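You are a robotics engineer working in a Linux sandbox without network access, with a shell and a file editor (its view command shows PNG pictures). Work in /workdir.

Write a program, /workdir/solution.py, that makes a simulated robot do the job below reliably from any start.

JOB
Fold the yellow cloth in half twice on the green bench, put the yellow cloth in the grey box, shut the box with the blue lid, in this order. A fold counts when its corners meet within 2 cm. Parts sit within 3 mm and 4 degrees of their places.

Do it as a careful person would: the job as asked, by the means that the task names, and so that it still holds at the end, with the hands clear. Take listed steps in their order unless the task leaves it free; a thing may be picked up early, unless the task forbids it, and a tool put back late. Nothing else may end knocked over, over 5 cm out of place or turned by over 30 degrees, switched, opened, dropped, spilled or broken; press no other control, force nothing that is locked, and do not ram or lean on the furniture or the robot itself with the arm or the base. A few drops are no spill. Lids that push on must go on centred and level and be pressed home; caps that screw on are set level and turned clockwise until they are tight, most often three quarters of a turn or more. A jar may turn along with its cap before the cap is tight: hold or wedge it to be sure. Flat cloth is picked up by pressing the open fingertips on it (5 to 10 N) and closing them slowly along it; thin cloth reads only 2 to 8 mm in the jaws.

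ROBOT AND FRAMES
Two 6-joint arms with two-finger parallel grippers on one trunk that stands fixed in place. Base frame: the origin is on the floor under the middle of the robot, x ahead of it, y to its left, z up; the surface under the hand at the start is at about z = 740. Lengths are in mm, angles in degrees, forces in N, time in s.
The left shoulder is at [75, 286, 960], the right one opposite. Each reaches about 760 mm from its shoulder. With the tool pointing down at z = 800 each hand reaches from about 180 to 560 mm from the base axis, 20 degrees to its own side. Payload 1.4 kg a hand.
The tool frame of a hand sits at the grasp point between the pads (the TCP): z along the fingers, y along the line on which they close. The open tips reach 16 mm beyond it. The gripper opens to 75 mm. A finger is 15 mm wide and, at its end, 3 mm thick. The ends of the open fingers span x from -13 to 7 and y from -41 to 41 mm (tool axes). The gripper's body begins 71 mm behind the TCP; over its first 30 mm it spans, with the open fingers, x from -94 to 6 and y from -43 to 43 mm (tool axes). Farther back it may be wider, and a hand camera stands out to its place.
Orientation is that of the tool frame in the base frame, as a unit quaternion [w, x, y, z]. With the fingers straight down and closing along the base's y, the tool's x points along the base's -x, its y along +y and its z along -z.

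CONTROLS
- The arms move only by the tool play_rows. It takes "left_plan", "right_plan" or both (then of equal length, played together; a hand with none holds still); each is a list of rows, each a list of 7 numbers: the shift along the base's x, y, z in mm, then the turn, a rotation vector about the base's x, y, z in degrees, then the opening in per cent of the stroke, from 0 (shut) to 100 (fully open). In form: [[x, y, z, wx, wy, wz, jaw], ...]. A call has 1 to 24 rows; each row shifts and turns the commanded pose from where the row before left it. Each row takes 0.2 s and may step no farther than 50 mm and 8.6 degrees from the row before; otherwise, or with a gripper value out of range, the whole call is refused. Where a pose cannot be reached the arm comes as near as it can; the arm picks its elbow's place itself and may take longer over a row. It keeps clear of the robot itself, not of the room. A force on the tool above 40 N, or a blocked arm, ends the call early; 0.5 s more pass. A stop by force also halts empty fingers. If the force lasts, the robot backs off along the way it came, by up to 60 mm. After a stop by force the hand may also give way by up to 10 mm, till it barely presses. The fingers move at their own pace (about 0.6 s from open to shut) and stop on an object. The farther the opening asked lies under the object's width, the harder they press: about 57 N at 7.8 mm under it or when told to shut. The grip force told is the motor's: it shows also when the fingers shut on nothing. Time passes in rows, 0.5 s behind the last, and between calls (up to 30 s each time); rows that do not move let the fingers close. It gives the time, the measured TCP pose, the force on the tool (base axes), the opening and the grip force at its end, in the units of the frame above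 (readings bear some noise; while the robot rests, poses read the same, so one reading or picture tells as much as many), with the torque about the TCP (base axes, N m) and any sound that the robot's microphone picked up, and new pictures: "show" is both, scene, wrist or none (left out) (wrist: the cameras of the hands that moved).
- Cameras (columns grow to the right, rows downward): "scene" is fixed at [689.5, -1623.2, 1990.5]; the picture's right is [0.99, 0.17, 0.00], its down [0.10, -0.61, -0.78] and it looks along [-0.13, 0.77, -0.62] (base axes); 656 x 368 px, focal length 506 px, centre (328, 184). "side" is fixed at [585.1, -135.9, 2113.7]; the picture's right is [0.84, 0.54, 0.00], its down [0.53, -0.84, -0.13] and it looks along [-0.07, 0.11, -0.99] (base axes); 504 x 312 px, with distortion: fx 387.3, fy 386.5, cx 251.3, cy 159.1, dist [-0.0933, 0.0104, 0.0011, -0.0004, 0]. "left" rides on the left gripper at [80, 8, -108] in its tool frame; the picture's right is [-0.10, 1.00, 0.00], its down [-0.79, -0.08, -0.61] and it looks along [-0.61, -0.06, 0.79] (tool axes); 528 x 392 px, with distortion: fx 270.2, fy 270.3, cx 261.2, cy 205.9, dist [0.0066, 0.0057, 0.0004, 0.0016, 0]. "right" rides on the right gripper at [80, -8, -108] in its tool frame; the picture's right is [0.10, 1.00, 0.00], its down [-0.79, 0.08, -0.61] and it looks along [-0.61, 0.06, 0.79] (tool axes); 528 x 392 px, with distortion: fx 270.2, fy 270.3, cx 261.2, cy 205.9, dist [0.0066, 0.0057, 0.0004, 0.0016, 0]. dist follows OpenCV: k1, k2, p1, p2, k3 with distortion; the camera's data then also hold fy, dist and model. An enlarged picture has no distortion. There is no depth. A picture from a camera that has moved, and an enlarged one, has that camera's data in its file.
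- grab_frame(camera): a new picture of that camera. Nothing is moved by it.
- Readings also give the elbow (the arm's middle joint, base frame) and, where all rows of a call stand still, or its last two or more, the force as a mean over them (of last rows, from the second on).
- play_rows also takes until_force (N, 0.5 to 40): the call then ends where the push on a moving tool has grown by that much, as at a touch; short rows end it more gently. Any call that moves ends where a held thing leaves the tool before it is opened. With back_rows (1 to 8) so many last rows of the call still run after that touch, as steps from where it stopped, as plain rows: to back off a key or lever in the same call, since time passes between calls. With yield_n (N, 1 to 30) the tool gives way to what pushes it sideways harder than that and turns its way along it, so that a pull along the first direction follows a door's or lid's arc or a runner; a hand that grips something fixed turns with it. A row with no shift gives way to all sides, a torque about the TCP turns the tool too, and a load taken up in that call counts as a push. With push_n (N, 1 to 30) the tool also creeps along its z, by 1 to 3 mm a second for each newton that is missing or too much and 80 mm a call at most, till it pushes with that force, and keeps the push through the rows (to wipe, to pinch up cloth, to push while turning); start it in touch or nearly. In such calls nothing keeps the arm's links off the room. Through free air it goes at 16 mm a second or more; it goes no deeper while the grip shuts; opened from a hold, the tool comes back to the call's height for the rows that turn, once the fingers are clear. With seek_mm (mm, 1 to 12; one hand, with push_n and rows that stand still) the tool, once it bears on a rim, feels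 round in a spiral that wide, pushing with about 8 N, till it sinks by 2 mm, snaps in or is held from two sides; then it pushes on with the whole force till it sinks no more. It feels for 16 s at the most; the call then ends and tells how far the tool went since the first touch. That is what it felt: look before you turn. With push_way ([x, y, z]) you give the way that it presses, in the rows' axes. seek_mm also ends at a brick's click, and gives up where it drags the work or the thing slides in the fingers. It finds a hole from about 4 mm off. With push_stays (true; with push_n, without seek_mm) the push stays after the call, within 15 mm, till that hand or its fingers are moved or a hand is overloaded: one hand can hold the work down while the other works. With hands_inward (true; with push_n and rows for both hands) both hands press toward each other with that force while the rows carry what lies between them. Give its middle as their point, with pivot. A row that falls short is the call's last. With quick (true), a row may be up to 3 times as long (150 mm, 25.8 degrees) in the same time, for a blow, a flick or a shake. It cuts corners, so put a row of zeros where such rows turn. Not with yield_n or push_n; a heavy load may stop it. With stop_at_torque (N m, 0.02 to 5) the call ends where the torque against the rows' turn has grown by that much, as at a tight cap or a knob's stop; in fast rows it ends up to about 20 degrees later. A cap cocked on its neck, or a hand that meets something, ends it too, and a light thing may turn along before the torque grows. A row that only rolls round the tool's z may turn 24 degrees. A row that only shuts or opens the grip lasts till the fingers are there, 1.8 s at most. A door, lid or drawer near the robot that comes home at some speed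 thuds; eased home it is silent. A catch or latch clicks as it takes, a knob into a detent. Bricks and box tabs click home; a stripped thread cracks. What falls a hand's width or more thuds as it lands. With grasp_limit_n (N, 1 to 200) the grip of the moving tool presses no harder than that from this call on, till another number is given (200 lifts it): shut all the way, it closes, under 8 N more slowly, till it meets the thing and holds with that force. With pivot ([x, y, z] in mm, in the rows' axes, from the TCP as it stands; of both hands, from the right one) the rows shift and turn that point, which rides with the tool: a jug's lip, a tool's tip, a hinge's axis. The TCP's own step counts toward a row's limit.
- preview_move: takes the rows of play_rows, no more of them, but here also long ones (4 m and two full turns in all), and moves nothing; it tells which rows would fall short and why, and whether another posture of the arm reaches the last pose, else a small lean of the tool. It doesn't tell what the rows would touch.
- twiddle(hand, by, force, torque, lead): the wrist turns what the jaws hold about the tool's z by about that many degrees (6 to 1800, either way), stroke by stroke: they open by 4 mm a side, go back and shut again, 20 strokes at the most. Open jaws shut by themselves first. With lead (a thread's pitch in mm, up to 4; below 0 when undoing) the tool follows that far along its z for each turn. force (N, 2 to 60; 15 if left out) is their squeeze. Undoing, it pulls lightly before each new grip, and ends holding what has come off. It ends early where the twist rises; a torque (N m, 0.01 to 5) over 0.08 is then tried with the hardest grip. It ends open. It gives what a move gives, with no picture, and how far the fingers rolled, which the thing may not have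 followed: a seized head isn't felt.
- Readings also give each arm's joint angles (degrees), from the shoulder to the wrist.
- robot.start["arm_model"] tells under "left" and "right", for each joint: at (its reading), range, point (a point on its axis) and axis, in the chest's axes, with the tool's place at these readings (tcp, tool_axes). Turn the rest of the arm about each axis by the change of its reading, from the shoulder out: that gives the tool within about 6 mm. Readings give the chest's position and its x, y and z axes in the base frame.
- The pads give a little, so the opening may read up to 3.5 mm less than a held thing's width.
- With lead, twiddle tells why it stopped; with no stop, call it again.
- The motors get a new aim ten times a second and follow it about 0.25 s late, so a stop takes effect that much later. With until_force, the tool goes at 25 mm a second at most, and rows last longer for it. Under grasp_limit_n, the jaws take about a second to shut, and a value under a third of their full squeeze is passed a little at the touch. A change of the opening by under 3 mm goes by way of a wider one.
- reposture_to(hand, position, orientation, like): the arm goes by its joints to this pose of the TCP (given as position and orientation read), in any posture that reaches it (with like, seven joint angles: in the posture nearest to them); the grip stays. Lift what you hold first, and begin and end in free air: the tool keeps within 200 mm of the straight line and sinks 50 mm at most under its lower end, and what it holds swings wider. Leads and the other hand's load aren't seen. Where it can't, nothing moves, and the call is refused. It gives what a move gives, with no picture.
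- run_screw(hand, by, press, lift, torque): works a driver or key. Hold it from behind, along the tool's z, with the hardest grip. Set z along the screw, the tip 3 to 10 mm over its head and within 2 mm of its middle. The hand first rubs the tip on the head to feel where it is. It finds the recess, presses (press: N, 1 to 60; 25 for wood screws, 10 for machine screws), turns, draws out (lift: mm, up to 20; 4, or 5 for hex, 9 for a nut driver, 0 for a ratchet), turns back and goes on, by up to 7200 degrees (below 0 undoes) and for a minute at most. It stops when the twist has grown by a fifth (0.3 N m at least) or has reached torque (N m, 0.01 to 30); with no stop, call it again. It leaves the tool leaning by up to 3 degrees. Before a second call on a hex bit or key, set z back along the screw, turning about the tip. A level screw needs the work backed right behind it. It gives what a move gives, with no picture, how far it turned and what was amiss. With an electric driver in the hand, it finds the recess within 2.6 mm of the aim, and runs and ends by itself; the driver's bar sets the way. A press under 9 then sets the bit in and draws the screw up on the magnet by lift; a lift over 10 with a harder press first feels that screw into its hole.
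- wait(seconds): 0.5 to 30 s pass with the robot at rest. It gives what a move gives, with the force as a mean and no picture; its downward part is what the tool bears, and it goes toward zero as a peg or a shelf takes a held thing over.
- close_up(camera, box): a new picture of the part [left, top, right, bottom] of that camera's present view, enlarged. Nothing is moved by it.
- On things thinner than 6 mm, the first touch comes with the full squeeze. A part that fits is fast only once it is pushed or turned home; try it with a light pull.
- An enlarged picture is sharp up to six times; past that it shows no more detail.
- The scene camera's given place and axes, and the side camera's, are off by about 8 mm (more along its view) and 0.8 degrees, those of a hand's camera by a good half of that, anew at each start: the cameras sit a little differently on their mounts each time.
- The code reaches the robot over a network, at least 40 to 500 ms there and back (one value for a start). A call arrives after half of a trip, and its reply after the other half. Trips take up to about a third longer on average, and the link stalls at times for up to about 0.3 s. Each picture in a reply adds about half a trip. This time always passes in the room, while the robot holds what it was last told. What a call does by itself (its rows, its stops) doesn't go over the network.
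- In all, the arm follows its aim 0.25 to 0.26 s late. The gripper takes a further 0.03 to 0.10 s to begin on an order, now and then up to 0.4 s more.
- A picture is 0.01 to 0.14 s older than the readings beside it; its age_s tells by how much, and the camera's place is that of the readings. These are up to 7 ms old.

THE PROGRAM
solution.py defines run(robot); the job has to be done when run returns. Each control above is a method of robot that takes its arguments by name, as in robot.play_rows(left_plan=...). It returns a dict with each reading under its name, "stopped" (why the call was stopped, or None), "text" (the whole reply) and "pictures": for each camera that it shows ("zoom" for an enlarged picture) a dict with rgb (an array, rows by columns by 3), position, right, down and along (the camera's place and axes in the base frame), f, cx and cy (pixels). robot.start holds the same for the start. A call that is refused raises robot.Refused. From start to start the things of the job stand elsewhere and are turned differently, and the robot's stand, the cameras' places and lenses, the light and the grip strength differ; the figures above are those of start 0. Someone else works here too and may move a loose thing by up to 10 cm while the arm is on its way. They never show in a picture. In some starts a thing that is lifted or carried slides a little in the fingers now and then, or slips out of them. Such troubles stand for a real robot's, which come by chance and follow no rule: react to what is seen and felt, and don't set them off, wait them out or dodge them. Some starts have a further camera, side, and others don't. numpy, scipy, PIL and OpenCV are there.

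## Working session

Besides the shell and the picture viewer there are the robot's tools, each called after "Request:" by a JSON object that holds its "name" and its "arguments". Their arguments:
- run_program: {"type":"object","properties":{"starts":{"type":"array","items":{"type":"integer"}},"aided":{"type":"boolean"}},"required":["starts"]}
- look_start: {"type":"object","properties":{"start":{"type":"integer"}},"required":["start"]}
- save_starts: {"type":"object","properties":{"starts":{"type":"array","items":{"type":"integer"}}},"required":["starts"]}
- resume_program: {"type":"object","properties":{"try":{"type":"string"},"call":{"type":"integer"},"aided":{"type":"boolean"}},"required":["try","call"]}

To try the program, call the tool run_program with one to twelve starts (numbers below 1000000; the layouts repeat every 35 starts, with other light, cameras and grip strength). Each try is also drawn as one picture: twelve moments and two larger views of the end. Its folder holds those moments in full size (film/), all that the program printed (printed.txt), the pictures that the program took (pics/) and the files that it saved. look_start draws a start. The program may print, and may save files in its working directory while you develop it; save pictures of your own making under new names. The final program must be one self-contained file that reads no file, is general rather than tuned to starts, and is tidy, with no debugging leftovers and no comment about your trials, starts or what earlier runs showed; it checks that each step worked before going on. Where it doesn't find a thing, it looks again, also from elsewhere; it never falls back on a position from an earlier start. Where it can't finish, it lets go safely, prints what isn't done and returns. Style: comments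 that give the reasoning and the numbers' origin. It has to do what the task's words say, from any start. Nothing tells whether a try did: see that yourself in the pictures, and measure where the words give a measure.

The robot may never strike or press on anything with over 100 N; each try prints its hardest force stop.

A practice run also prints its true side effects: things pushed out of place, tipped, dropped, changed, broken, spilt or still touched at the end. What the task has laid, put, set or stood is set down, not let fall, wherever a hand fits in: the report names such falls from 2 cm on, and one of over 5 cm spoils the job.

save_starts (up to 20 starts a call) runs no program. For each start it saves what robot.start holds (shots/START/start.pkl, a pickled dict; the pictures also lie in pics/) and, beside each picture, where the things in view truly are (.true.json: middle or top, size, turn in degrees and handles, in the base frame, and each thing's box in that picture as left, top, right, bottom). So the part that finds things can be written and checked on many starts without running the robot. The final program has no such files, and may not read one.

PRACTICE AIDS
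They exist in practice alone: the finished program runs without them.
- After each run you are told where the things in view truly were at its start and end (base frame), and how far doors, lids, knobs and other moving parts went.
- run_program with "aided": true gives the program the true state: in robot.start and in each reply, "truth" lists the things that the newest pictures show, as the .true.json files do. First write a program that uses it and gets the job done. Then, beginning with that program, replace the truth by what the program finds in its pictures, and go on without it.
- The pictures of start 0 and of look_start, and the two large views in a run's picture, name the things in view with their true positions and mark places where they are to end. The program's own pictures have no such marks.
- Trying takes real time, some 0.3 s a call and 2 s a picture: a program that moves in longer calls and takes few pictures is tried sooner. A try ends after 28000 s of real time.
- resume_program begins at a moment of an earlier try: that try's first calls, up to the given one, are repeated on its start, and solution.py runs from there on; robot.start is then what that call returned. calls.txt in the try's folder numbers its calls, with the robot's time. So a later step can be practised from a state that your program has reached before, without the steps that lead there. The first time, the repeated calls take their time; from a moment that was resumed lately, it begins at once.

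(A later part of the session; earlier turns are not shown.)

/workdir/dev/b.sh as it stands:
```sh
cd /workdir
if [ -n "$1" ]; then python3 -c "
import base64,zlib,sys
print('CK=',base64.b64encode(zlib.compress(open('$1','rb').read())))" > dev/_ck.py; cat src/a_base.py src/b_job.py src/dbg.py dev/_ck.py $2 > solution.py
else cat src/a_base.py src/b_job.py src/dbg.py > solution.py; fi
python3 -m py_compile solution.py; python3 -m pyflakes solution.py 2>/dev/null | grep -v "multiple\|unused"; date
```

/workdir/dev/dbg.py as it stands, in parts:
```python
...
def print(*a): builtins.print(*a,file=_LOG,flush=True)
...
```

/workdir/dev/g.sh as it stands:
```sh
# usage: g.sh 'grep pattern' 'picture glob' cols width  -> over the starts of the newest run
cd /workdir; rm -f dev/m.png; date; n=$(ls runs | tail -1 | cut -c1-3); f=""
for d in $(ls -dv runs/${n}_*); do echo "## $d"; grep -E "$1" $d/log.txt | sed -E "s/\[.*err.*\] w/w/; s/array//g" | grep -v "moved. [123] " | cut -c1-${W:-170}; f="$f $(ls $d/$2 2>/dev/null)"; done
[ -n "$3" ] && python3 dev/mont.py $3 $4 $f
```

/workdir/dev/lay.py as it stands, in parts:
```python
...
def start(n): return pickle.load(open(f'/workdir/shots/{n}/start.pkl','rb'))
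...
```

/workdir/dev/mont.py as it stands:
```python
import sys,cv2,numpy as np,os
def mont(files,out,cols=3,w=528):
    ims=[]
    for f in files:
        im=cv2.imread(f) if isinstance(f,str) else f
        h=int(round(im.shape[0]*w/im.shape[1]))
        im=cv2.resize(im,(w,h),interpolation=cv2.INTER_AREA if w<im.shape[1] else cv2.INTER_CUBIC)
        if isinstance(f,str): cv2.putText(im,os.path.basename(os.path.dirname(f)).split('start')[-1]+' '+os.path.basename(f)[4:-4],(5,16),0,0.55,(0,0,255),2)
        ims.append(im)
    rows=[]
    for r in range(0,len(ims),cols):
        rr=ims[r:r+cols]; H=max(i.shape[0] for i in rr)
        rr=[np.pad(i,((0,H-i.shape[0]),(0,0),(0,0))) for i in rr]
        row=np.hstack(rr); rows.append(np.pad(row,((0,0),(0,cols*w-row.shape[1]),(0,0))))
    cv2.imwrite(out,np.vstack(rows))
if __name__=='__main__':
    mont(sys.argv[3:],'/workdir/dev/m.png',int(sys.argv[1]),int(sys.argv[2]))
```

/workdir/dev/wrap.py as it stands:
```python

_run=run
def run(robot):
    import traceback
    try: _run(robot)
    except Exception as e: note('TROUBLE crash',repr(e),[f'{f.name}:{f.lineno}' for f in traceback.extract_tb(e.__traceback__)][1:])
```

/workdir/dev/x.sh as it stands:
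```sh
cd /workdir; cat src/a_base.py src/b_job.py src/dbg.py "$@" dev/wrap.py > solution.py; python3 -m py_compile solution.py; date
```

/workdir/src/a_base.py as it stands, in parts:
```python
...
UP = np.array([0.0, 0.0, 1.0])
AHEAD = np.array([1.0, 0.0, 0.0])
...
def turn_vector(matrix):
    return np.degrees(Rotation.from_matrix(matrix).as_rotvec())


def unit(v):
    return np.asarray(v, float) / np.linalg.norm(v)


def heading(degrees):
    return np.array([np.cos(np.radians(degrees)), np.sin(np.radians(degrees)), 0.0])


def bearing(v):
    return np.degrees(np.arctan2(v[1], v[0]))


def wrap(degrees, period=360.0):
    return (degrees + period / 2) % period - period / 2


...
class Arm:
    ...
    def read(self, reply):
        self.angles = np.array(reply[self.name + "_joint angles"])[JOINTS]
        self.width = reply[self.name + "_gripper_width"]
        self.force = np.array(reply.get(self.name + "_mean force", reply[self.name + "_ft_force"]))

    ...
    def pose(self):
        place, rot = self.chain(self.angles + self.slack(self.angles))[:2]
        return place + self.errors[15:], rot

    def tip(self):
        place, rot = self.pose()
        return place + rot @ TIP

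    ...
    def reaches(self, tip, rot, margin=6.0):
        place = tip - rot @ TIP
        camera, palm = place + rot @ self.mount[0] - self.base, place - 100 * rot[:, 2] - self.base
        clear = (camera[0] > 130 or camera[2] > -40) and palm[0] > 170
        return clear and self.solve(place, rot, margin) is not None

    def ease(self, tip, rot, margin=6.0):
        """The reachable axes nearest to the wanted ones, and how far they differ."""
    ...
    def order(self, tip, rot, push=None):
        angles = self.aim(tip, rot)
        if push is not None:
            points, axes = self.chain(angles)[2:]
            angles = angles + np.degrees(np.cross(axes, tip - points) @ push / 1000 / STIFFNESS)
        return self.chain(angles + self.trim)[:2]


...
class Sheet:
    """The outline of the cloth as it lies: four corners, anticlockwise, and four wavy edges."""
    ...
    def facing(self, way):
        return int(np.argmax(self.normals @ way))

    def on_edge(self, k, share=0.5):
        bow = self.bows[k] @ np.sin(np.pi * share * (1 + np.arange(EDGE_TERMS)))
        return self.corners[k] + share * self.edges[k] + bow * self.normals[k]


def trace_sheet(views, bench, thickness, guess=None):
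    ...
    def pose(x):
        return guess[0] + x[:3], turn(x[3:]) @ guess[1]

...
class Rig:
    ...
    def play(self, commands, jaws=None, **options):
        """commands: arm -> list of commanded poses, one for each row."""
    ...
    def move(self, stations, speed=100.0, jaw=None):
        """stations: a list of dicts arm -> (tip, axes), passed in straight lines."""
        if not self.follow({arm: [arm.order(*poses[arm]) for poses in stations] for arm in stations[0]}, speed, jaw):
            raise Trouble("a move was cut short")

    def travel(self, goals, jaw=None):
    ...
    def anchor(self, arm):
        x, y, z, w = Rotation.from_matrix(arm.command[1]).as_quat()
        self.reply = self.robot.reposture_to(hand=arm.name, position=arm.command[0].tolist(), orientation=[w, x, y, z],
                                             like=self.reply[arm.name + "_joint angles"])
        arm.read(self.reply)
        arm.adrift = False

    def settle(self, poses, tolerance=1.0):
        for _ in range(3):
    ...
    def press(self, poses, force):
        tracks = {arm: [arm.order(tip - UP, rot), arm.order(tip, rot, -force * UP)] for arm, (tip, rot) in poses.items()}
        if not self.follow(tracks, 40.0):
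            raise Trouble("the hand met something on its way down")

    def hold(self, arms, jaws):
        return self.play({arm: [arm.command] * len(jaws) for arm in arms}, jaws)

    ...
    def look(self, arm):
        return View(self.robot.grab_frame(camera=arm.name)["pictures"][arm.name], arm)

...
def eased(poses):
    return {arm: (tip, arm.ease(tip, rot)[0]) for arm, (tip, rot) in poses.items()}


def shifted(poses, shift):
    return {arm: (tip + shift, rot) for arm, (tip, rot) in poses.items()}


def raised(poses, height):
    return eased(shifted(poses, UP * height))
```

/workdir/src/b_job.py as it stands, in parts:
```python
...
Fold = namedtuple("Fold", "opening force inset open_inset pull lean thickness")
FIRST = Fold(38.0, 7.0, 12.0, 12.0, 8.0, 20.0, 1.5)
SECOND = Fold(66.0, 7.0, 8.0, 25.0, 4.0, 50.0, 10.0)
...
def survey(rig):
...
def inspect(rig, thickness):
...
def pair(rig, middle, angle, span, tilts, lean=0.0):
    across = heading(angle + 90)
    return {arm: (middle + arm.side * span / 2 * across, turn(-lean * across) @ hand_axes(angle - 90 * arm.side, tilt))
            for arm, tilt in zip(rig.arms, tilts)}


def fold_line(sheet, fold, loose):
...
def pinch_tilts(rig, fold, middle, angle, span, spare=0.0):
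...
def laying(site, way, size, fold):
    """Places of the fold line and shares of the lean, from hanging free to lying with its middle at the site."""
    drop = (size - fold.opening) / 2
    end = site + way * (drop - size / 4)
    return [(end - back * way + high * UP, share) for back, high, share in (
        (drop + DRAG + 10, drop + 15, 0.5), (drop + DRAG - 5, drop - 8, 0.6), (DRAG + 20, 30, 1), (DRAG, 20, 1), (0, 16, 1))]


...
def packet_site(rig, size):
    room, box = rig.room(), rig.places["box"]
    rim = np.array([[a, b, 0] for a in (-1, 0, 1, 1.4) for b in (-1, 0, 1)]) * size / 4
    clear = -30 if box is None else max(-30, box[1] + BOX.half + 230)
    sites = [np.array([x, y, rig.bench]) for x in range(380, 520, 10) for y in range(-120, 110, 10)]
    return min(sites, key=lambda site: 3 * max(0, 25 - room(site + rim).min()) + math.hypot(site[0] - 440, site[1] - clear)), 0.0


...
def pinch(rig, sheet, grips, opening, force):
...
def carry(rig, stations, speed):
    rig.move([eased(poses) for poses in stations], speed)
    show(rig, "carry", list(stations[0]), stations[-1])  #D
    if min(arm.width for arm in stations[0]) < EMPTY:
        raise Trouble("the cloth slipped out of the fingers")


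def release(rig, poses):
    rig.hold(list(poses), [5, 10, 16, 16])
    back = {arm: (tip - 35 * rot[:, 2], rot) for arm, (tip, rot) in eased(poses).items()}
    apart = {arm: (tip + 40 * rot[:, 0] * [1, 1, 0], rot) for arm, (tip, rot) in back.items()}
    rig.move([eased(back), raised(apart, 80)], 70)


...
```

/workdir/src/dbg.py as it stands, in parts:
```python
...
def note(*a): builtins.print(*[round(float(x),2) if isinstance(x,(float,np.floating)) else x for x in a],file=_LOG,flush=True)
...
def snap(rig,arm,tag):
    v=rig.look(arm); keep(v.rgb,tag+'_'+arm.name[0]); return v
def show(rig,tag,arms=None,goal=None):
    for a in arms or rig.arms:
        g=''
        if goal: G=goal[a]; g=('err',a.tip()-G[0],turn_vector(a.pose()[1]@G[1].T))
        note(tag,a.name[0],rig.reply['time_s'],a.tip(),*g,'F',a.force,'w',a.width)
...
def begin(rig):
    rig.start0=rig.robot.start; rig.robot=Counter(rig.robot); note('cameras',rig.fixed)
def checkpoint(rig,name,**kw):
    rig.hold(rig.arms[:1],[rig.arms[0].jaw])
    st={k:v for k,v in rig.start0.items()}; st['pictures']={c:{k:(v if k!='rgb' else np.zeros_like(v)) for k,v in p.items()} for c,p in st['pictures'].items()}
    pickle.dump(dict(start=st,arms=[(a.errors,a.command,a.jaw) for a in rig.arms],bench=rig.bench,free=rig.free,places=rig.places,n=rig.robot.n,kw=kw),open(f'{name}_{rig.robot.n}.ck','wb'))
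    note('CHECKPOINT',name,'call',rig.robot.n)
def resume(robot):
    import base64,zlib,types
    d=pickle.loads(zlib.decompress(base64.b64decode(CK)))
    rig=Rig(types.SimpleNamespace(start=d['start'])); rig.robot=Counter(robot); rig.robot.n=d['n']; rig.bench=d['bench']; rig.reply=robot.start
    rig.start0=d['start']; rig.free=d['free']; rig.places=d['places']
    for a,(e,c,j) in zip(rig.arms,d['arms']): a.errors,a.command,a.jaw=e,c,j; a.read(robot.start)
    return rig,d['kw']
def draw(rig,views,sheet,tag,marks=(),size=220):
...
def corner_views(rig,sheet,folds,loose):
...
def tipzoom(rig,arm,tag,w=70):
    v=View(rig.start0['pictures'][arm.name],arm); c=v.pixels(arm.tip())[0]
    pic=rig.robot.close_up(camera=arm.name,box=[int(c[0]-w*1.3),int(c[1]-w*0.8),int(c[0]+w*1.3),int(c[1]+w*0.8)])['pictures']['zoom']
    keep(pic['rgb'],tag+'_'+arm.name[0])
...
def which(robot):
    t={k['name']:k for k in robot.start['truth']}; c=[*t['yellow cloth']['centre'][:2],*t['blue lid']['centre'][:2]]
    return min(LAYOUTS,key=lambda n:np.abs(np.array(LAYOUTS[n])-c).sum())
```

```bash
cd /workdir && cat > dev/e16.py <<'EOF'
TILTS=((26,26),(20,32),(32,20),(14,38),(38,14))
def side_by_side(rig, middle, angle, span, lean, spare=0.0):
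    for tilts in TILTS:
        if all(arm.reaches(tip + spare * way, rot, 4.0) for arm, (tip, rot) in pair(rig, middle, angle, span, tilts, lean).items()
               for way in (unit((tip - arm.base) * [1, 1, 0]), -AHEAD)):
            return np.array(tilts, float)
    return None

def sweep(rig, pins, way, P, watch):
    arms=list(pins); opening,force=P['opening'],P['force']
    grips=shifted(pins,-way*opening/2)
    rig.travel(raised(grips,70),opening)
    rig.move([shifted(grips,12*UP)],80); rig.settle(shifted(grips,12*UP))
    rig.press(grips,force); show(rig,'press',arms,grips); tipzoom(rig,watch,'X',90)
    marks=np.linspace(opening,0,5); side={a:P['side'] for a in arms}
    for j0,j1 in zip(marks,marks[1:]):
        jaws=list(np.linspace(j0,j1,4)[1:])
        if j1==0: jaws+=[0,0]
        rig.play({a:[a.order(t-way*j/2,r,-force*UP+side[a]*way) for j in jaws] for a,(t,r) in pins.items()},jaws)
        for a in arms:
            e=turn_vector(a.pose()[1]@pins[a][1].T)
            lag=(pins[a][0]-way*a.width/2-a.tip())@way
            note('  step',a.name[0],'w',a.width,'lag',lag,'z',a.tip()[2]-rig.bench,'lean',P['lean']-e@np.cross(UP,way),'F',a.force@way,a.force[2])
            side[a]=float(np.clip(side[a]+P['gain']*lag,0,10))
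        tipzoom(rig,watch,'X',90)
    for a in arms: a.trim=np.zeros(6)
    rig.move([pins],80)

def run(robot):
    rig,kw=resume(robot); sheet=Sheet(*kw['sheet']); loose=kw['loose']
    note('VAR',P)
    bite,opening,force,lean=P['bite'],P['opening'],P['force'],P['lean']
    k=sheet.facing(loose); way=unit(sheet.edges[k]); way=way*np.sign(way[0]); angle=bearing(way)
    near,far=sheet.facing(-way),sheet.facing(way)
    ends=[sheet.on_edge(near,share)+bite*way+UP for share in (20/sheet.lengths[near],1-20/sheet.lengths[near])]
    across=np.cross(UP,way); span=(ends[0]-ends[1])@across; middle=(ends[0]+ends[1])/2
    tilts=side_by_side(rig,middle-way*opening/2,angle,span,lean)
    def at(mid,tilts,lean,extra=0): 
        return {a:(t+way*a.side*((ends[0]-ends[1])@way)/2*extra,r) for a,(t,r) in pair(rig,mid,angle,span,tilts,lean).items()}
    pins=at(middle,tilts,lean,1)
    watch=rig.left if loose@across>0 else rig.right
    sweep(rig,pins,way,P,watch)
    rig.move([eased(at(middle+15*way+45*UP,tilts,0,1))],50); show(rig,'up')
    tipzoom(rig,watch,'X',130)
EOF
cat > dev/v.sh <<'EOF'
# usage: v.sh ck exp.py 'dict(...)'
cd /workdir; echo "P={**dict(bite=28,opening=45,force=8,lean=4,side=4,gain=0.3),**$3}" > dev/_p.py; bash dev/b.sh $1 "$2 dev/_p.py dev/wrap.py"
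EOF
bash dev/v.sh runs/028_start1/s1_42.ck dev/e16.py 'dict()'
```

```text
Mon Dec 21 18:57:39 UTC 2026
```

Request:
{"name": "resume_program", "arguments": {"try": "028_start1", "call": 42, "aided": true}}

```text
start 1: the program ran to its end; ended at 69 s after 2 calls; force stops 0; side effects: none; picture: runs/029_start1/film.png
truly, at the start (base frame, mm): yellow cloth middle [479.0, -72.0, 741.0]; green bench top [599.0, -50.0, 740.0], turned -90.0 degrees; box top [450.0, -370.0, 744.0], turned -90.0 degrees; blue lid middle [436.0, 246.0, 758.0], turned 1.0 degrees; grey box middle [450.0, -370.0, 762.0], turned -90.0 degrees
truly, at the end (base frame, mm): yellow cloth middle [450.0, -32.0, 742.0]; green bench top [599.0, -50.0, 740.0], turned -90.0 degrees; box top [450.0, -370.0, 744.0], turned -90.0 degrees; blue lid middle [436.0, 246.0, 758.0], turned 1.0 degrees; grey box middle [450.0, -370.0, 762.0], turned -90.0 degrees
```

```bash
cd /workdir && bash dev/g.sh '.' 'z*X*.png' 3 500
```

```text
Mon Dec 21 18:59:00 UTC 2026
## runs/029_start1
VAR {'bite': 28, 'opening': 45, 'force': 8, 'lean': 4, 'side': 4, 'gain': 0.3}
  [moved] 43 68.3 yellow cloth [450.0, -32.0, 742.0] 
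  [moved] 43 68.3 blue lid [436.0, 246.0, 758.0] 1.0
  [moved] 43 68.3 grey box [450.0, -370.0, 762.0] -90.0
TROUBLE crash Refused('it found no way there; nothing moved') ['run:1286', 'sweep:1256', 'travel:585', 'anchor:603', 'f:1175', 'call:67', '_answer:53']Traceback (most recent call last):
  File "/workdir/dev/mont.py", line 17, in <module>
    mont(sys.argv[3:],'/workdir/dev/m.png',int(sys.argv[1]),int(sys.argv[2]))
    ~~~~^^^^^^^^^^^^^^^^^^^^^^^^^^^^^^^^^^^^^^^^^^^^^^^^^^^^^^^^^^^^^^^^^^^^^
  File "/workdir/dev/mont.py", line 15, in mont
    cv2.imwrite(out,np.vstack(rows))
                    ~~~~~~~~~^^^^^^
    return _nx.concatenate(arrs, 0, dtype=dtype, casting=casting)
           ~~~~~~~~~~~~~~~^^^^^^^^^^^^^^^^^^^^^^^^^^^^^^^^^^^^^^^
ValueError: need at least one array to concatenate
```

View /workdir/dev/m.png

```text
The path /workdir/dev/m.png does not exist. Please provide a valid path.
```

```bash
cd /workdir && python3 - <<'EOF'
import re
s=open('src/dbg.py').read()
s=s.replace("a.errors,a.command,a.jaw=e,c,j; a.read(robot.start)","a.errors,a.command,a.jaw=e,c,j; a.read(robot.start); a.adrift=False")
open('src/dbg.py','w').write(s)
s=open('src/a_base.py').read()
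s=s.replace("""        self.reply = self.robot.reposture_to(hand=arm.name, position=arm.command[0].tolist(), orientation=[w, x, y, z],
                                             like=self.reply[arm.name + "_joint angles"])
""","""        try:
            self.reply = self.robot.reposture_to(hand=arm.name, position=arm.command[0].tolist(), orientation=[w, x, y, z],
                                                 like=self.reply[arm.name + "_joint angles"])
        except self.robot.Refused:
            return
""")
open('src/a_base.py','w').write(s)
EOF
bash dev/v.sh runs/028_start1/s1_42.ck dev/e16.py 'dict()'
```

```text
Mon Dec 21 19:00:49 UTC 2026
```

Request:
{"name": "resume_program", "arguments": {"try": "028_start1", "call": 42, "aided": true}}

```text
start 1: the program ran to its end; ended at 87 s after 19 calls; force stops 0; side effects: gc cloth is still touched; picture: runs/030_start1/film.png
truly, at the start (base frame, mm): yellow cloth middle [479.0, -72.0, 741.0]; green bench top [599.0, -50.0, 740.0], turned -90.0 degrees; box top [450.0, -370.0, 744.0], turned -90.0 degrees; blue lid middle [436.0, 246.0, 758.0], turned 1.0 degrees; grey box middle [450.0, -370.0, 762.0], turned -90.0 degrees
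truly, at the end (base frame, mm): yellow cloth middle [453.0, -29.0, 748.0]; green bench top [599.0, -50.0, 740.0], turned -90.0 degrees; box top [450.0, -370.0, 744.0], turned -90.0 degrees; blue lid middle [436.0, 246.0, 758.0], turned 1.0 degrees; grey box middle [450.0, -370.0, 762.0], turned -90.0 degrees
```

```bash
cd /workdir && bash dev/g.sh '.' 'z*X*.png' 3 500
```

```text
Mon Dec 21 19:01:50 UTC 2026
## runs/030_start1
VAR {'bite': 28, 'opening': 45, 'force': 8, 'lean': 4, 'side': 4, 'gain': 0.3}
  [moved] 43 68.3 yellow cloth [450.0, -32.0, 742.0] 
  [moved] 43 68.3 blue lid [436.0, 246.0, 758.0] 1.0
  [moved] 43 68.3 grey box [450.0, -370.0, 762.0] -90.0
settled l 73.1 w 44.7
settled r 73.1 w 45.0
press l 75.3 w 44.5
press r 75.3 w 45.0
  step l w 34.1 lag 3.54 z 3.12 lean 3.64 F -3.4 10.4
  step r w 33.5 lag 2.86 z 3.01 lean 3.78 F -7.12 10.0
  step l w 25.4 lag -1.31 z 2.63 lean 4.11 F -3.98 9.6
  step r w 25.8 lag -10.61 z 3.97 lean 6.27 F -6.38 6.0
STOPPED 80.1 ['stopped in row 3 (right hand): the held thing left the tool; the commanded pose is now the measured one'] [14.3, 13.5]
  step l w 11.1 lag -7.68 z 3.0 lean 6.25 F -2.64 6.9
  step r w 10.8 lag -11.56 z 3.18 lean 7.01 F -2.07 10.0
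  step l w 6.3 lag -5.86 z 4.14 lean 5.74 F -2.38 12.52
  step r w 2.5 lag -9.25 z 3.57 lean 6.46 F -3.19 13.24
up l 86.6 [329.4 -50.6 784.9] F [-1.5  2.3  1.3] w 2.0
up r 86.6 [ 400.  -140.8  779.4] F [ 0.1 -1.3 -0.8] w 2.6
```

View /workdir/dev/m.png

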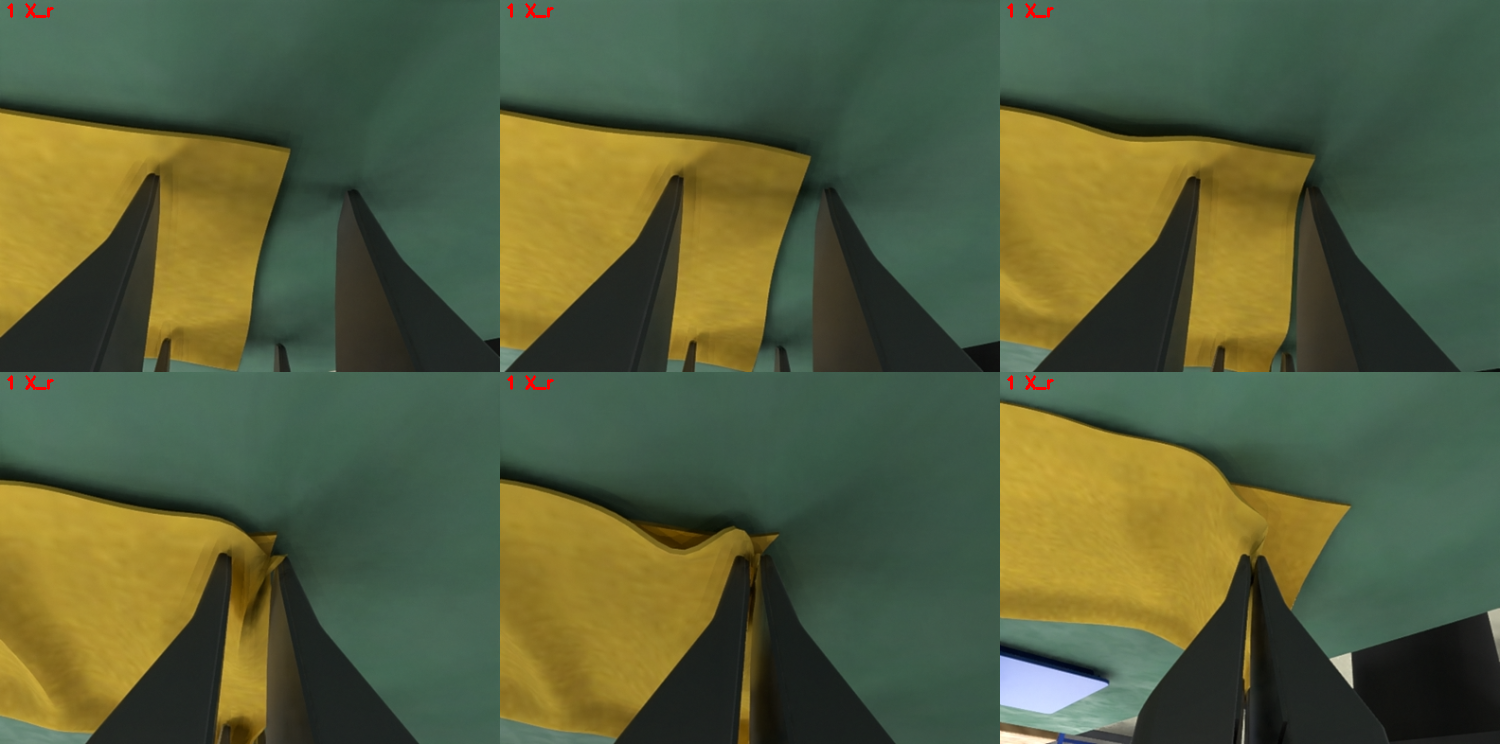

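```bash
cd /workdir && cat dev/t_flip.py && cat > dev/t_away.py <<'EOF'
import pickle,types,sys
exec(open('src/a_base.py').read()); exec(open('src/b_job.py').read())
def note(*a): pass
st=pickle.load(open('shots/1/start.pkl','rb'))
rig=Rig(types.SimpleNamespace(start=st))
for angle in (-55,-45,-35):
    print('angle',angle)
    h=heading(angle)
    for x in range(360,520,20):
        row=''
        for y in range(-40,161,40):
            site=np.array([x,y,740.])
            rel=pair(rig,site+(57+15)*h+14*UP,angle,285,(10,10),-10)
            c=[a.ease(*p)[1] for a,p in rel.items()]
            t=pinch_tilts(rig,SECOND,site,wrap(angle+90,180),140,10)
            row+=f'  {c[0]:3.0f}/{c[1]:3.0f} {"--" if t is None else int(t[0]):>2}'
        print(x,row)
EOF
python3 dev/t_away.py
```

```text
import pickle,types,sys
exec(open('/workdir/src/a_base.py').read()); exec(open('/workdir/src/b_job.py').read())
def note(*a): pass
st=pickle.load(open('/workdir/shots/0/start.pkl','rb'))
rig=Rig(types.SimpleNamespace(start=st)); print(rig.left.lengths, rig.left.shoulder, rig.left.base, rig.left.limits.tolist(), rig.left.wrist)
T=((26,26),(20,32),(32,20),(14,38),(38,14),(8,44),(44,8))
for th in (45,35,20,0):
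  for name,lean,z in (('pick',3,741),('rel0',0,750),('rel-20',-20,750)):
    print('theta',th,name)
    for x in range(280,560,20):
        row=''
        for y in range(-160,121,20):
            ok=[i for i,t in enumerate(T) if all(a.reaches(*p,4.0) for a,p in pair(rig,np.array([x,y,z*1.]),th,110,t,lean).items())]
            row+=str(ok[0]) if ok else '.'
        if row.strip('.'): print(' ',x,row)
angle -55
360    20/  0 32   15/  0 32   12/  0 32   13/  0 32   13/  0 32   18/  0 32
380    20/  0 32   15/  0 32   16/  0 32   16/  0 32   13/  0 32   19/  0 --
400    25/  0 32   21/  0 32   16/  0 32   19/  0 32   19/  0 32   21/  0 --
420    30/  0 32   26/  0 32   21/  0 32   23/  0 32   23/  0 --   21/  0 --
440    35/  0 32   31/  0 32   26/  0 32   23/  0 --   27/  0 --   23/  0 --
460    36/  0 32   36/  0 32   32/  0 --   28/  0 --   31/  0 --   27/  0 --
480    40/  0 32   36/  0 --   37/  0 --   32/  0 --   31/  0 --   35/  0 --
500    45/  0 --   40/  0 --   42/  0 --   37/  0 --   35/  0 --   38/  0 --
angle -45
360    15/  0 32   10/  0 32    5/  0 32    5/  0 32    6/  0 32   12/  0 --
380    20/  0 32   15/  0 32   10/  0 32    5/  0 32    8/  0 --   12/  0 --
400    20/  0 32   15/  0 32   15/  0 32   12/  0 32    8/  0 --   13/  0 --
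420    25/  0 32   20/  0 32   15/  0 32   16/  0 --   12/  0 --   16/  0 --
440    30/  0 32   25/  0 32   20/  0 --   21/  0 --   16/  0 --   19/  0 --
460    35/  0 32   30/  0 38   25/  0 --   26/  0 --   23/  0 --   23/  0 --
480    35/  0 38   35/  0 --   30/  0 --   26/  0 --   28/  0 --   28/  0 --
500    40/  0 --   35/  0 --   36/  0 --   31/  0 --   32/  0 --   28/  0 --
angle -35
360    10/  0 --    5/  0 32    0/  0 32    0/  0 32    0/  0 --    6/  0 --
380    15/  0 --   10/  0 32    5/  0 32    5/  0 32    0/  0 --    6/  0 --
400    15/  0 --   15/  0 38   10/  0 32    5/  0 --    5/  0 --    8/  0 --
420    20/  0 --   15/  0 38   15/  0 38   10/  0 --   10/  0 --    8/  0 --
440    25/  0 --   20/  0 --   20/  0 --   15/  0 --   10/  0 --   12/  0 --
460    30/  0 --   25/  0 --   20/  0 --   20/  0 --   15/  0 --   16/  0 --
480    35/  0 --   30/  0 --   25/  0 --   25/  0 --   20/  0 --   21/  0 --
500    35/  0 --   35/  0 --   30/  0 --   25/  0 --   25/  0 --   26/  5 --
```

```bash
cd /workdir && cat > dev/e17.py <<'EOF'
def fold1(rig, sheet, size, site, final, P):
    fold=FIRST
    middle, angle, span = fold_line(sheet, fold, AHEAD)
    tilts = pinch_tilts(rig, fold, middle, angle, span, 2)
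    rig.travel(raised(pair(rig, middle, angle, span + 40, tilts), 100), fold.opening)
    views = [rig.look(arm) for arm in rig.arms]
    sheet = trace_sheet(views, rig.bench, fold.thickness, sheet.corners)
    middle, angle, span = fold_line(sheet, fold, AHEAD)
    grips = pair(rig, middle, angle, span, tilts)
    pinch(rig, sheet, grips, fold.opening, fold.force)
    for arm in rig.arms: arm.trim = np.zeros(6)
    rig.move([grips], 80)
    way=heading(final)
    stations = laying(site, way, size, fold)
    top, last = stations[0][0][2] - middle[2], np.full(2, 10.)
    carry(rig, [pair(rig, middle + high * UP, angle, span + fold.pull, tilts) for high in (15, 60, 100, top)], 70)
    start = middle + top * UP
    carry(rig, [pair(rig, start + t * (stations[0][0] - start) + 35 * math.sin(math.pi * t) ** 0.5 * UP, angle + t * (final - angle),
                     span + fold.pull, tilts + t * (last - tilts), 0) for t in (0.15, 0.5, 0.85, 1.0)], 90)
    rig.places["cloth"] = site
    path = [pair(rig, place, final, span + fold.pull, last, -share * P['lean']) for place, share in stations[1:]]
    carry(rig, path, 50)
    jaws=[5,10,16,24,30]
    rig.play({a:[a.order(*eased(shifted(path[-1],way*j/2))[a]) for j in jaws] for a in rig.arms},jaws)
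    end=shifted(path[-1],way*(15+P['push'])-P['down']*UP)
    rig.move([eased(end),raised(end,70)],50)
    return -way

def fold2(rig, sheet, size, loose, P):
    k=sheet.facing(loose); s=(k+2)%4
    def line(sheet):
        ends=[sheet.on_edge(k)-P['oi']*sheet.normals[k], sheet.on_edge(s)-P['si']*sheet.normals[s]]
        ends.sort(key=lambda p:-p[1]); l=ends[0]-ends[1]
        return (ends[0]+ends[1])/2+UP, bearing(l)-90, np.linalg.norm(l)
    middle,angle,span=line(sheet)
    tilts=np.array((P['far'],P['near']) if angle<0 else (P['near'],P['far']),float)
    tilts=np.array((P['far'],P['near']) if heading(angle+90)[0]>0 else (P['near'],P['far']),float)
    rig.travel(raised(pair(rig,middle,angle,span+40,tilts),80),P['opening'])
    views=[rig.look(a) for a in rig.arms]
    sheet=trace_sheet(views,rig.bench,4.0,sheet.corners); draw(rig,views,sheet,'pre')
    middle,angle,span=line(sheet); note('fold2',middle,angle,span,tilts,sheet.lengths,sheet.bows[k],sheet.bows[s])
    grips=pair(rig,middle,angle,span,tilts)
    oa=rig.left if loose[1]>0 else rig.right
    rig.move([raised(grips, 40), shifted(grips, 9 * UP)], 80, P['opening'])
    rig.settle(shifted(grips, 9 * UP))
    rig.press(grips, P['force']); show(rig,'press',None,grips); tipzoom(rig,oa,'Xp',100)
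    rig.hold(rig.arms, list(np.linspace(P['opening'], 0, 2 + int(P['opening'] / 6))[1:]) + [0, 0]); show(rig,'shut',None,grips); tipzoom(rig,oa,'Xs',100)
    for arm in rig.arms: arm.trim = np.zeros(6)
    rig.move([grips], 80)
    fold=Fold(P['opening'],7,0,0,P['pull'],P['lean2'],10)
    site,final=packet_site(rig,size)
    stations = laying(site, -heading(final), size, fold)
    top, last = stations[0][0][2] - middle[2], np.full(2, tilts.mean())
    carry(rig, [pair(rig, middle + high * UP, angle, span + fold.pull, tilts) for high in (15, 60, 100, top)], 70)
    snap(rig,oa,'Xlift')
    start = middle + top * UP
    carry(rig, [pair(rig, start + t * (stations[0][0] - start) + 35 * math.sin(math.pi * t) ** 0.5 * UP, angle + t * (final - angle),
                     span + fold.pull, tilts + t * (last - tilts), t * fold.lean / 2) for t in (0.15, 0.5, 0.85, 1.0)], 90)
    rig.places["cloth"] = site
    path = [pair(rig, place, final, span + fold.pull, last, share * fold.lean) for place, share in stations[1:]]
    carry(rig, path, 50)
    release(rig, path[-1])
    return heading(final)

D=dict(lean=10,push=15,down=6,oi=6,si=10,far=10,near=30,opening=38,force=7,pull=4,lean2=40)
VAR={1:{},2:dict(push=0,down=0),12:dict(oi=8),13:dict(oi=4),14:dict(opening=45),15:dict(opening=30)}
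def run(robot):
    rig=Rig(robot); begin(rig); L,R=rig.arms
    P={**D,**VAR[which(robot)]}; note('VAR',VAR[which(robot)])
    sg=1 if which(robot) in (2,14,13) else -1
    sheet=survey(rig); size=sheet.lengths.mean()
    loose=fold1(rig,sheet,size,np.array([410.,20*sg,rig.bench]),-45*sg,P)
    sheet=inspect(rig,10.0)
    checkpoint(rig,'s1',sheet=(sheet.corners,sheet.bows),loose=loose,size=size)
    loose=fold2(rig,sheet,size,loose,P)
    sheet=inspect(rig,10.0); corner_views(rig,sheet,2,loose)
    checkpoint(rig,'s2',sheet=(sheet.corners,sheet.bows),loose=loose,size=size)
EOF
bash dev/x.sh dev/e17.py
```

```text
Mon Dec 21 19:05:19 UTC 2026
```

Request:
{"name": "run_program", "arguments": {"starts": [1,2,12,13,14,15], "aided": true}}

```text
start 1: the program ran to its end; ended at 108 s after 63 calls; force stops 0; side effects: none; picture: runs/031_start1/film.png
truly, at the start (base frame, mm): yellow cloth middle [479.0, -72.0, 741.0]; green bench top [599.0, -50.0, 740.0], turned -90.0 degrees; box top [450.0, -370.0, 744.0], turned -90.0 degrees; blue lid middle [436.0, 246.0, 758.0], turned 1.0 degrees; grey box middle [450.0, -370.0, 762.0], turned -90.0 degrees
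truly, at the end (base frame, mm): yellow cloth middle [433.0, -21.0, 746.0]; green bench top [599.0, -50.0, 740.0], turned -90.0 degrees; box top [450.0, -370.0, 744.0], turned -90.0 degrees; blue lid middle [437.0, 247.0, 758.0], turned 1.0 degrees; grey box middle [450.0, -370.0, 762.0], turned -90.0 degrees

start 2: the program ran to its end; ended at 98 s after 66 calls; force stops 0; side effects: none; picture: runs/031_start2/film.png
truly, at the start (base frame, mm): yellow cloth middle [447.0, -26.0, 741.0]; green bench top [549.0, -50.0, 740.0], turned -90.0 degrees; box top [400.0, -370.0, 744.0], turned -90.0 degrees; blue lid middle [412.0, 326.0, 758.0], turned -103.0 degrees; grey box middle [400.0, -370.0, 762.0], turned -90.0 degrees
truly, at the end (base frame, mm): yellow cloth middle [444.0, 4.0, 747.0]; green bench top [549.0, -50.0, 740.0], turned -90.0 degrees; box top [400.0, -370.0, 744.0], turned -90.0 degrees; blue lid middle [412.0, 326.0, 758.0], turned -103.0 degrees; grey box middle [400.0, -370.0, 762.0], turned -90.0 degrees

start 12: the program ran to its end; ended at 106 s after 63 calls; force stops 0; side effects: none; picture: runs/031_start12/film.png
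truly, at the start (base frame, mm): yellow cloth middle [458.0, -19.0, 741.0]; green bench top [599.0, 0.0, 740.0], turned -90.0 degrees; box top [450.0, -320.0, 744.0], turned -90.0 degrees; blue lid middle [472.0, 371.0, 758.0], turned 111.0 degrees; grey box middle [450.0, -320.0, 762.0], turned -90.0 degrees
truly, at the end (base frame, mm): yellow cloth middle [441.0, 35.0, 749.0]; green bench top [599.0, 0.0, 740.0], turned -90.0 degrees; box top [450.0, -320.0, 744.0], turned -90.0 degrees; blue lid middle [472.0, 371.0, 758.0], turned 111.0 degrees; grey box middle [450.0, -320.0, 762.0], turned -90.0 degrees

start 13: the program ran to its end; ended at 111 s after 65 calls; force stops 0; side effects: none; picture: runs/031_start13/film.png
truly, at the start (base frame, mm): yellow cloth middle [426.0, -17.0, 741.0]; green bench top [599.0, 0.0, 740.0], turned -90.0 degrees; box top [450.0, -320.0, 744.0], turned -90.0 degrees; blue lid middle [504.0, 355.0, 758.0], turned 124.0 degrees; grey box middle [450.0, -320.0, 762.0], turned -90.0 degrees
truly, at the end (base frame, mm): yellow cloth middle [461.0, -19.0, 751.0]; green bench top [599.0, 0.0, 740.0], turned -90.0 degrees; box top [450.0, -320.0, 744.0], turned -90.0 degrees; blue lid middle [504.0, 355.0, 758.0], turned 124.0 degrees; grey box middle [450.0, -320.0, 762.0], turned -90.0 degrees

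start 14: the program ran to its end; ended at 101 s after 65 calls; force stops 0; side effects: none; picture: runs/031_start14/film.png
truly, at the start (base frame, mm): yellow cloth middle [416.0, -40.0, 741.0]; green bench top [549.0, -50.0, 740.0], turned -90.0 degrees; box top [400.0, -370.0, 744.0], turned -90.0 degrees; blue lid middle [440.0, 389.0, 758.0], turned -97.0 degrees; grey box middle [400.0, -370.0, 762.0], turned -90.0 degrees
truly, at the end (base frame, mm): yellow cloth middle [447.0, -28.0, 746.0]; green bench top [549.0, -50.0, 740.0], turned -90.0 degrees; box top [400.0, -370.0, 744.0], turned -90.0 degrees; blue lid middle [440.0, 389.0, 758.0], turned -97.0 degrees; grey box middle [400.0, -370.0, 762.0], turned -90.0 degrees

start 15: the program ran to its end; ended at 128 s after 65 calls; force stops 0; side effects: none; picture: runs/031_start15/film.png
truly, at the start (base frame, mm): yellow cloth middle [434.0, -15.0, 741.0]; green bench top [599.0, 0.0, 740.0], turned -90.0 degrees; box top [450.0, -320.0, 744.0], turned -90.0 degrees; blue lid middle [448.0, 346.0, 758.0], turned -45.0 degrees; grey box middle [450.0, -320.0, 762.0], turned -90.0 degrees
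truly, at the end (base frame, mm): yellow cloth middle [438.0, 19.0, 751.0]; green bench top [599.0, 0.0, 740.0], turned -90.0 degrees; box top [450.0, -320.0, 744.0], turned -90.0 degrees; blue lid middle [448.0, 346.0, 758.0], turned -45.0 degrees; grey box middle [450.0, -320.0, 762.0], turned -90.0 degrees
```

```bash
cd /workdir && bash dev/g.sh 'VAR|inspect|fold2|shut|TROUBLE|STOP' 'z*X*.png' 4 420
```

```text
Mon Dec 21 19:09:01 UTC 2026
## runs/031_start1
VAR {}
shut l 40.2 w 2.1
shut r 40.2 w 2.2
inspect [[462.0, -179.0], [569.0, -75.0], [355.0, 135.0], [243.0, 37.0]] [149.8 300.1 148.9 307.9]
fold2 [402.3 -21.1 740.1] -46.93 134.61 [10. 30.] [148.9 307.1 142.8 302.3] [-1.5 -0.2 -4.4 -0.3  0.1] [ 3.4 -2.7  0.6 -0.3 -1.1]
shut l 82.0 w 2.5
shut r 82.0 w 3.1
inspect [[360.0, -97.0], [508.0, -92.0], [507.0, 64.0], [361.0, 50.0]] [148.  155.7 146.6 146.7]
## runs/031_start2
VAR {'push': 0, 'down': 0}
shut l 38.0 w 1.7
shut r 38.0 w 2.1
inspect [[252.0, -31.0], [353.0, -135.0], [563.0, 79.0], [465.0, 189.0]] [144.5 300.6 147.3 305.3]
fold2 [406.1  25.7 741.7] 41.8 132.5 [30. 10.] [170.  313.4 141.1 303.3] [-5.1 -0.3 -4.5 -0.4  0.7] [-8.8 -7.7 -1.7 -0.4 -0.2]
shut l 73.3 w 2.1
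shut r 73.3 w 2.7
inspect [[378.0, -67.0], [516.0, -74.0], [522.0, 74.0], [374.0, 71.0]] [138.4 147.6 147.6 138.2]
## runs/031_start12
VAR {'oi': 8}
shut l 42.8 w 2.3
shut r 42.8 w 2.3
inspect [[467.0, -176.0], [573.0, -76.0], [362.0, 134.0], [250.0, 37.0]] [145.1 298.2 147.9 304. ]
fold2 [410.  -20.  741.7] -47.99 127.26 [10. 30.] [141.  311.8 138.8 303.3] [-2.3  1.2 -4.4 -0.4  0.5] [ 3.7 -2.1 -0.4 -0.7 -1.2]
shut l 80.0 w 3.2
shut r 80.0 w 2.4
inspect [[372.0, -36.0], [506.0, -45.0], [516.0, 118.0], [373.0, 98.0]] [134.1 163.  144.3 134.4]
## runs/031_start13
VAR {'oi': 4}
shut l 41.7 w 2.0
shut r 41.7 w 2.2
inspect [[255.0, -30.0], [354.0, -136.0], [567.0, 79.0], [465.0, 191.0]] [145.8 302.8 151.1 305.1]
fold2 [406.7  25.7 741.5] 40.27 132.99 [30. 10.] [174.3 319.1 162.3 302.2] [-5.4 -0.3 -3.9 -0.5  0.9] [-21.5   1.9   0.    3.3   0.7]
shut l 83.3 w 2.7
shut r 83.3 w 4.7
inspect [[405.0, -90.0], [538.0, -118.0], [519.0, 87.0], [369.0, 76.0]] [136.7 205.6 150.4 170.3]
## runs/031_start14
VAR {'opening': 45}
shut l 38.2 w 2.3
shut r 38.2 w 2.2
inspect [[255.0, -25.0], [354.0, -133.0], [572.0, 79.0], [471.0, 189.0]] [146.4 303.6 150.2 304.3]
fold2 [409.3  28.6 740.9] 42.04 134.33 [30. 10.] [144.  309.3 145.6 304.7] [-2.6  1.6 -3.9 -0.5  0.7] [ 3.9 -2.3 -0.4 -1.  -0.7]
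STOPPED 73.6 ['stopped in row 7 (right hand): the held thing left the tool; the commanded pose is now the measured one'] [5.6, 5.4]
shut l 74.8 w 2.5
shut r 74.8 w 1.9
inspect [[376.0, -103.0], [517.0, -111.0], [522.0, 43.0], [372.0, 39.0]] [141.3 154.8 150.1 141.6]
## runs/031_start15
VAR {'opening': 30}
shut l 49.7 w 2.0
shut r 49.7 w 2.1
inspect [[455.0, -184.0], [564.0, -85.0], [358.0, 133.0], [244.0, 41.0]] [146.9 299.8 147.3 308.5]
fold2 [401.3 -25.4 741. ] -49.7 130.91 [10. 30.] [142.3 312.2 140.5 303.8] [-2.1  0.2 -4.5 -0.7  0.4] [ 4.1 -2.6 -0.1 -0.8 -1.5]
shut l 100.0 w 2.1
shut r 100.0 w 1.5
inspect [[379.0, -57.0], [510.0, -59.0], [521.0, 96.0], [363.0, 83.0]] [131.3 154.8 158.  140.9]
```

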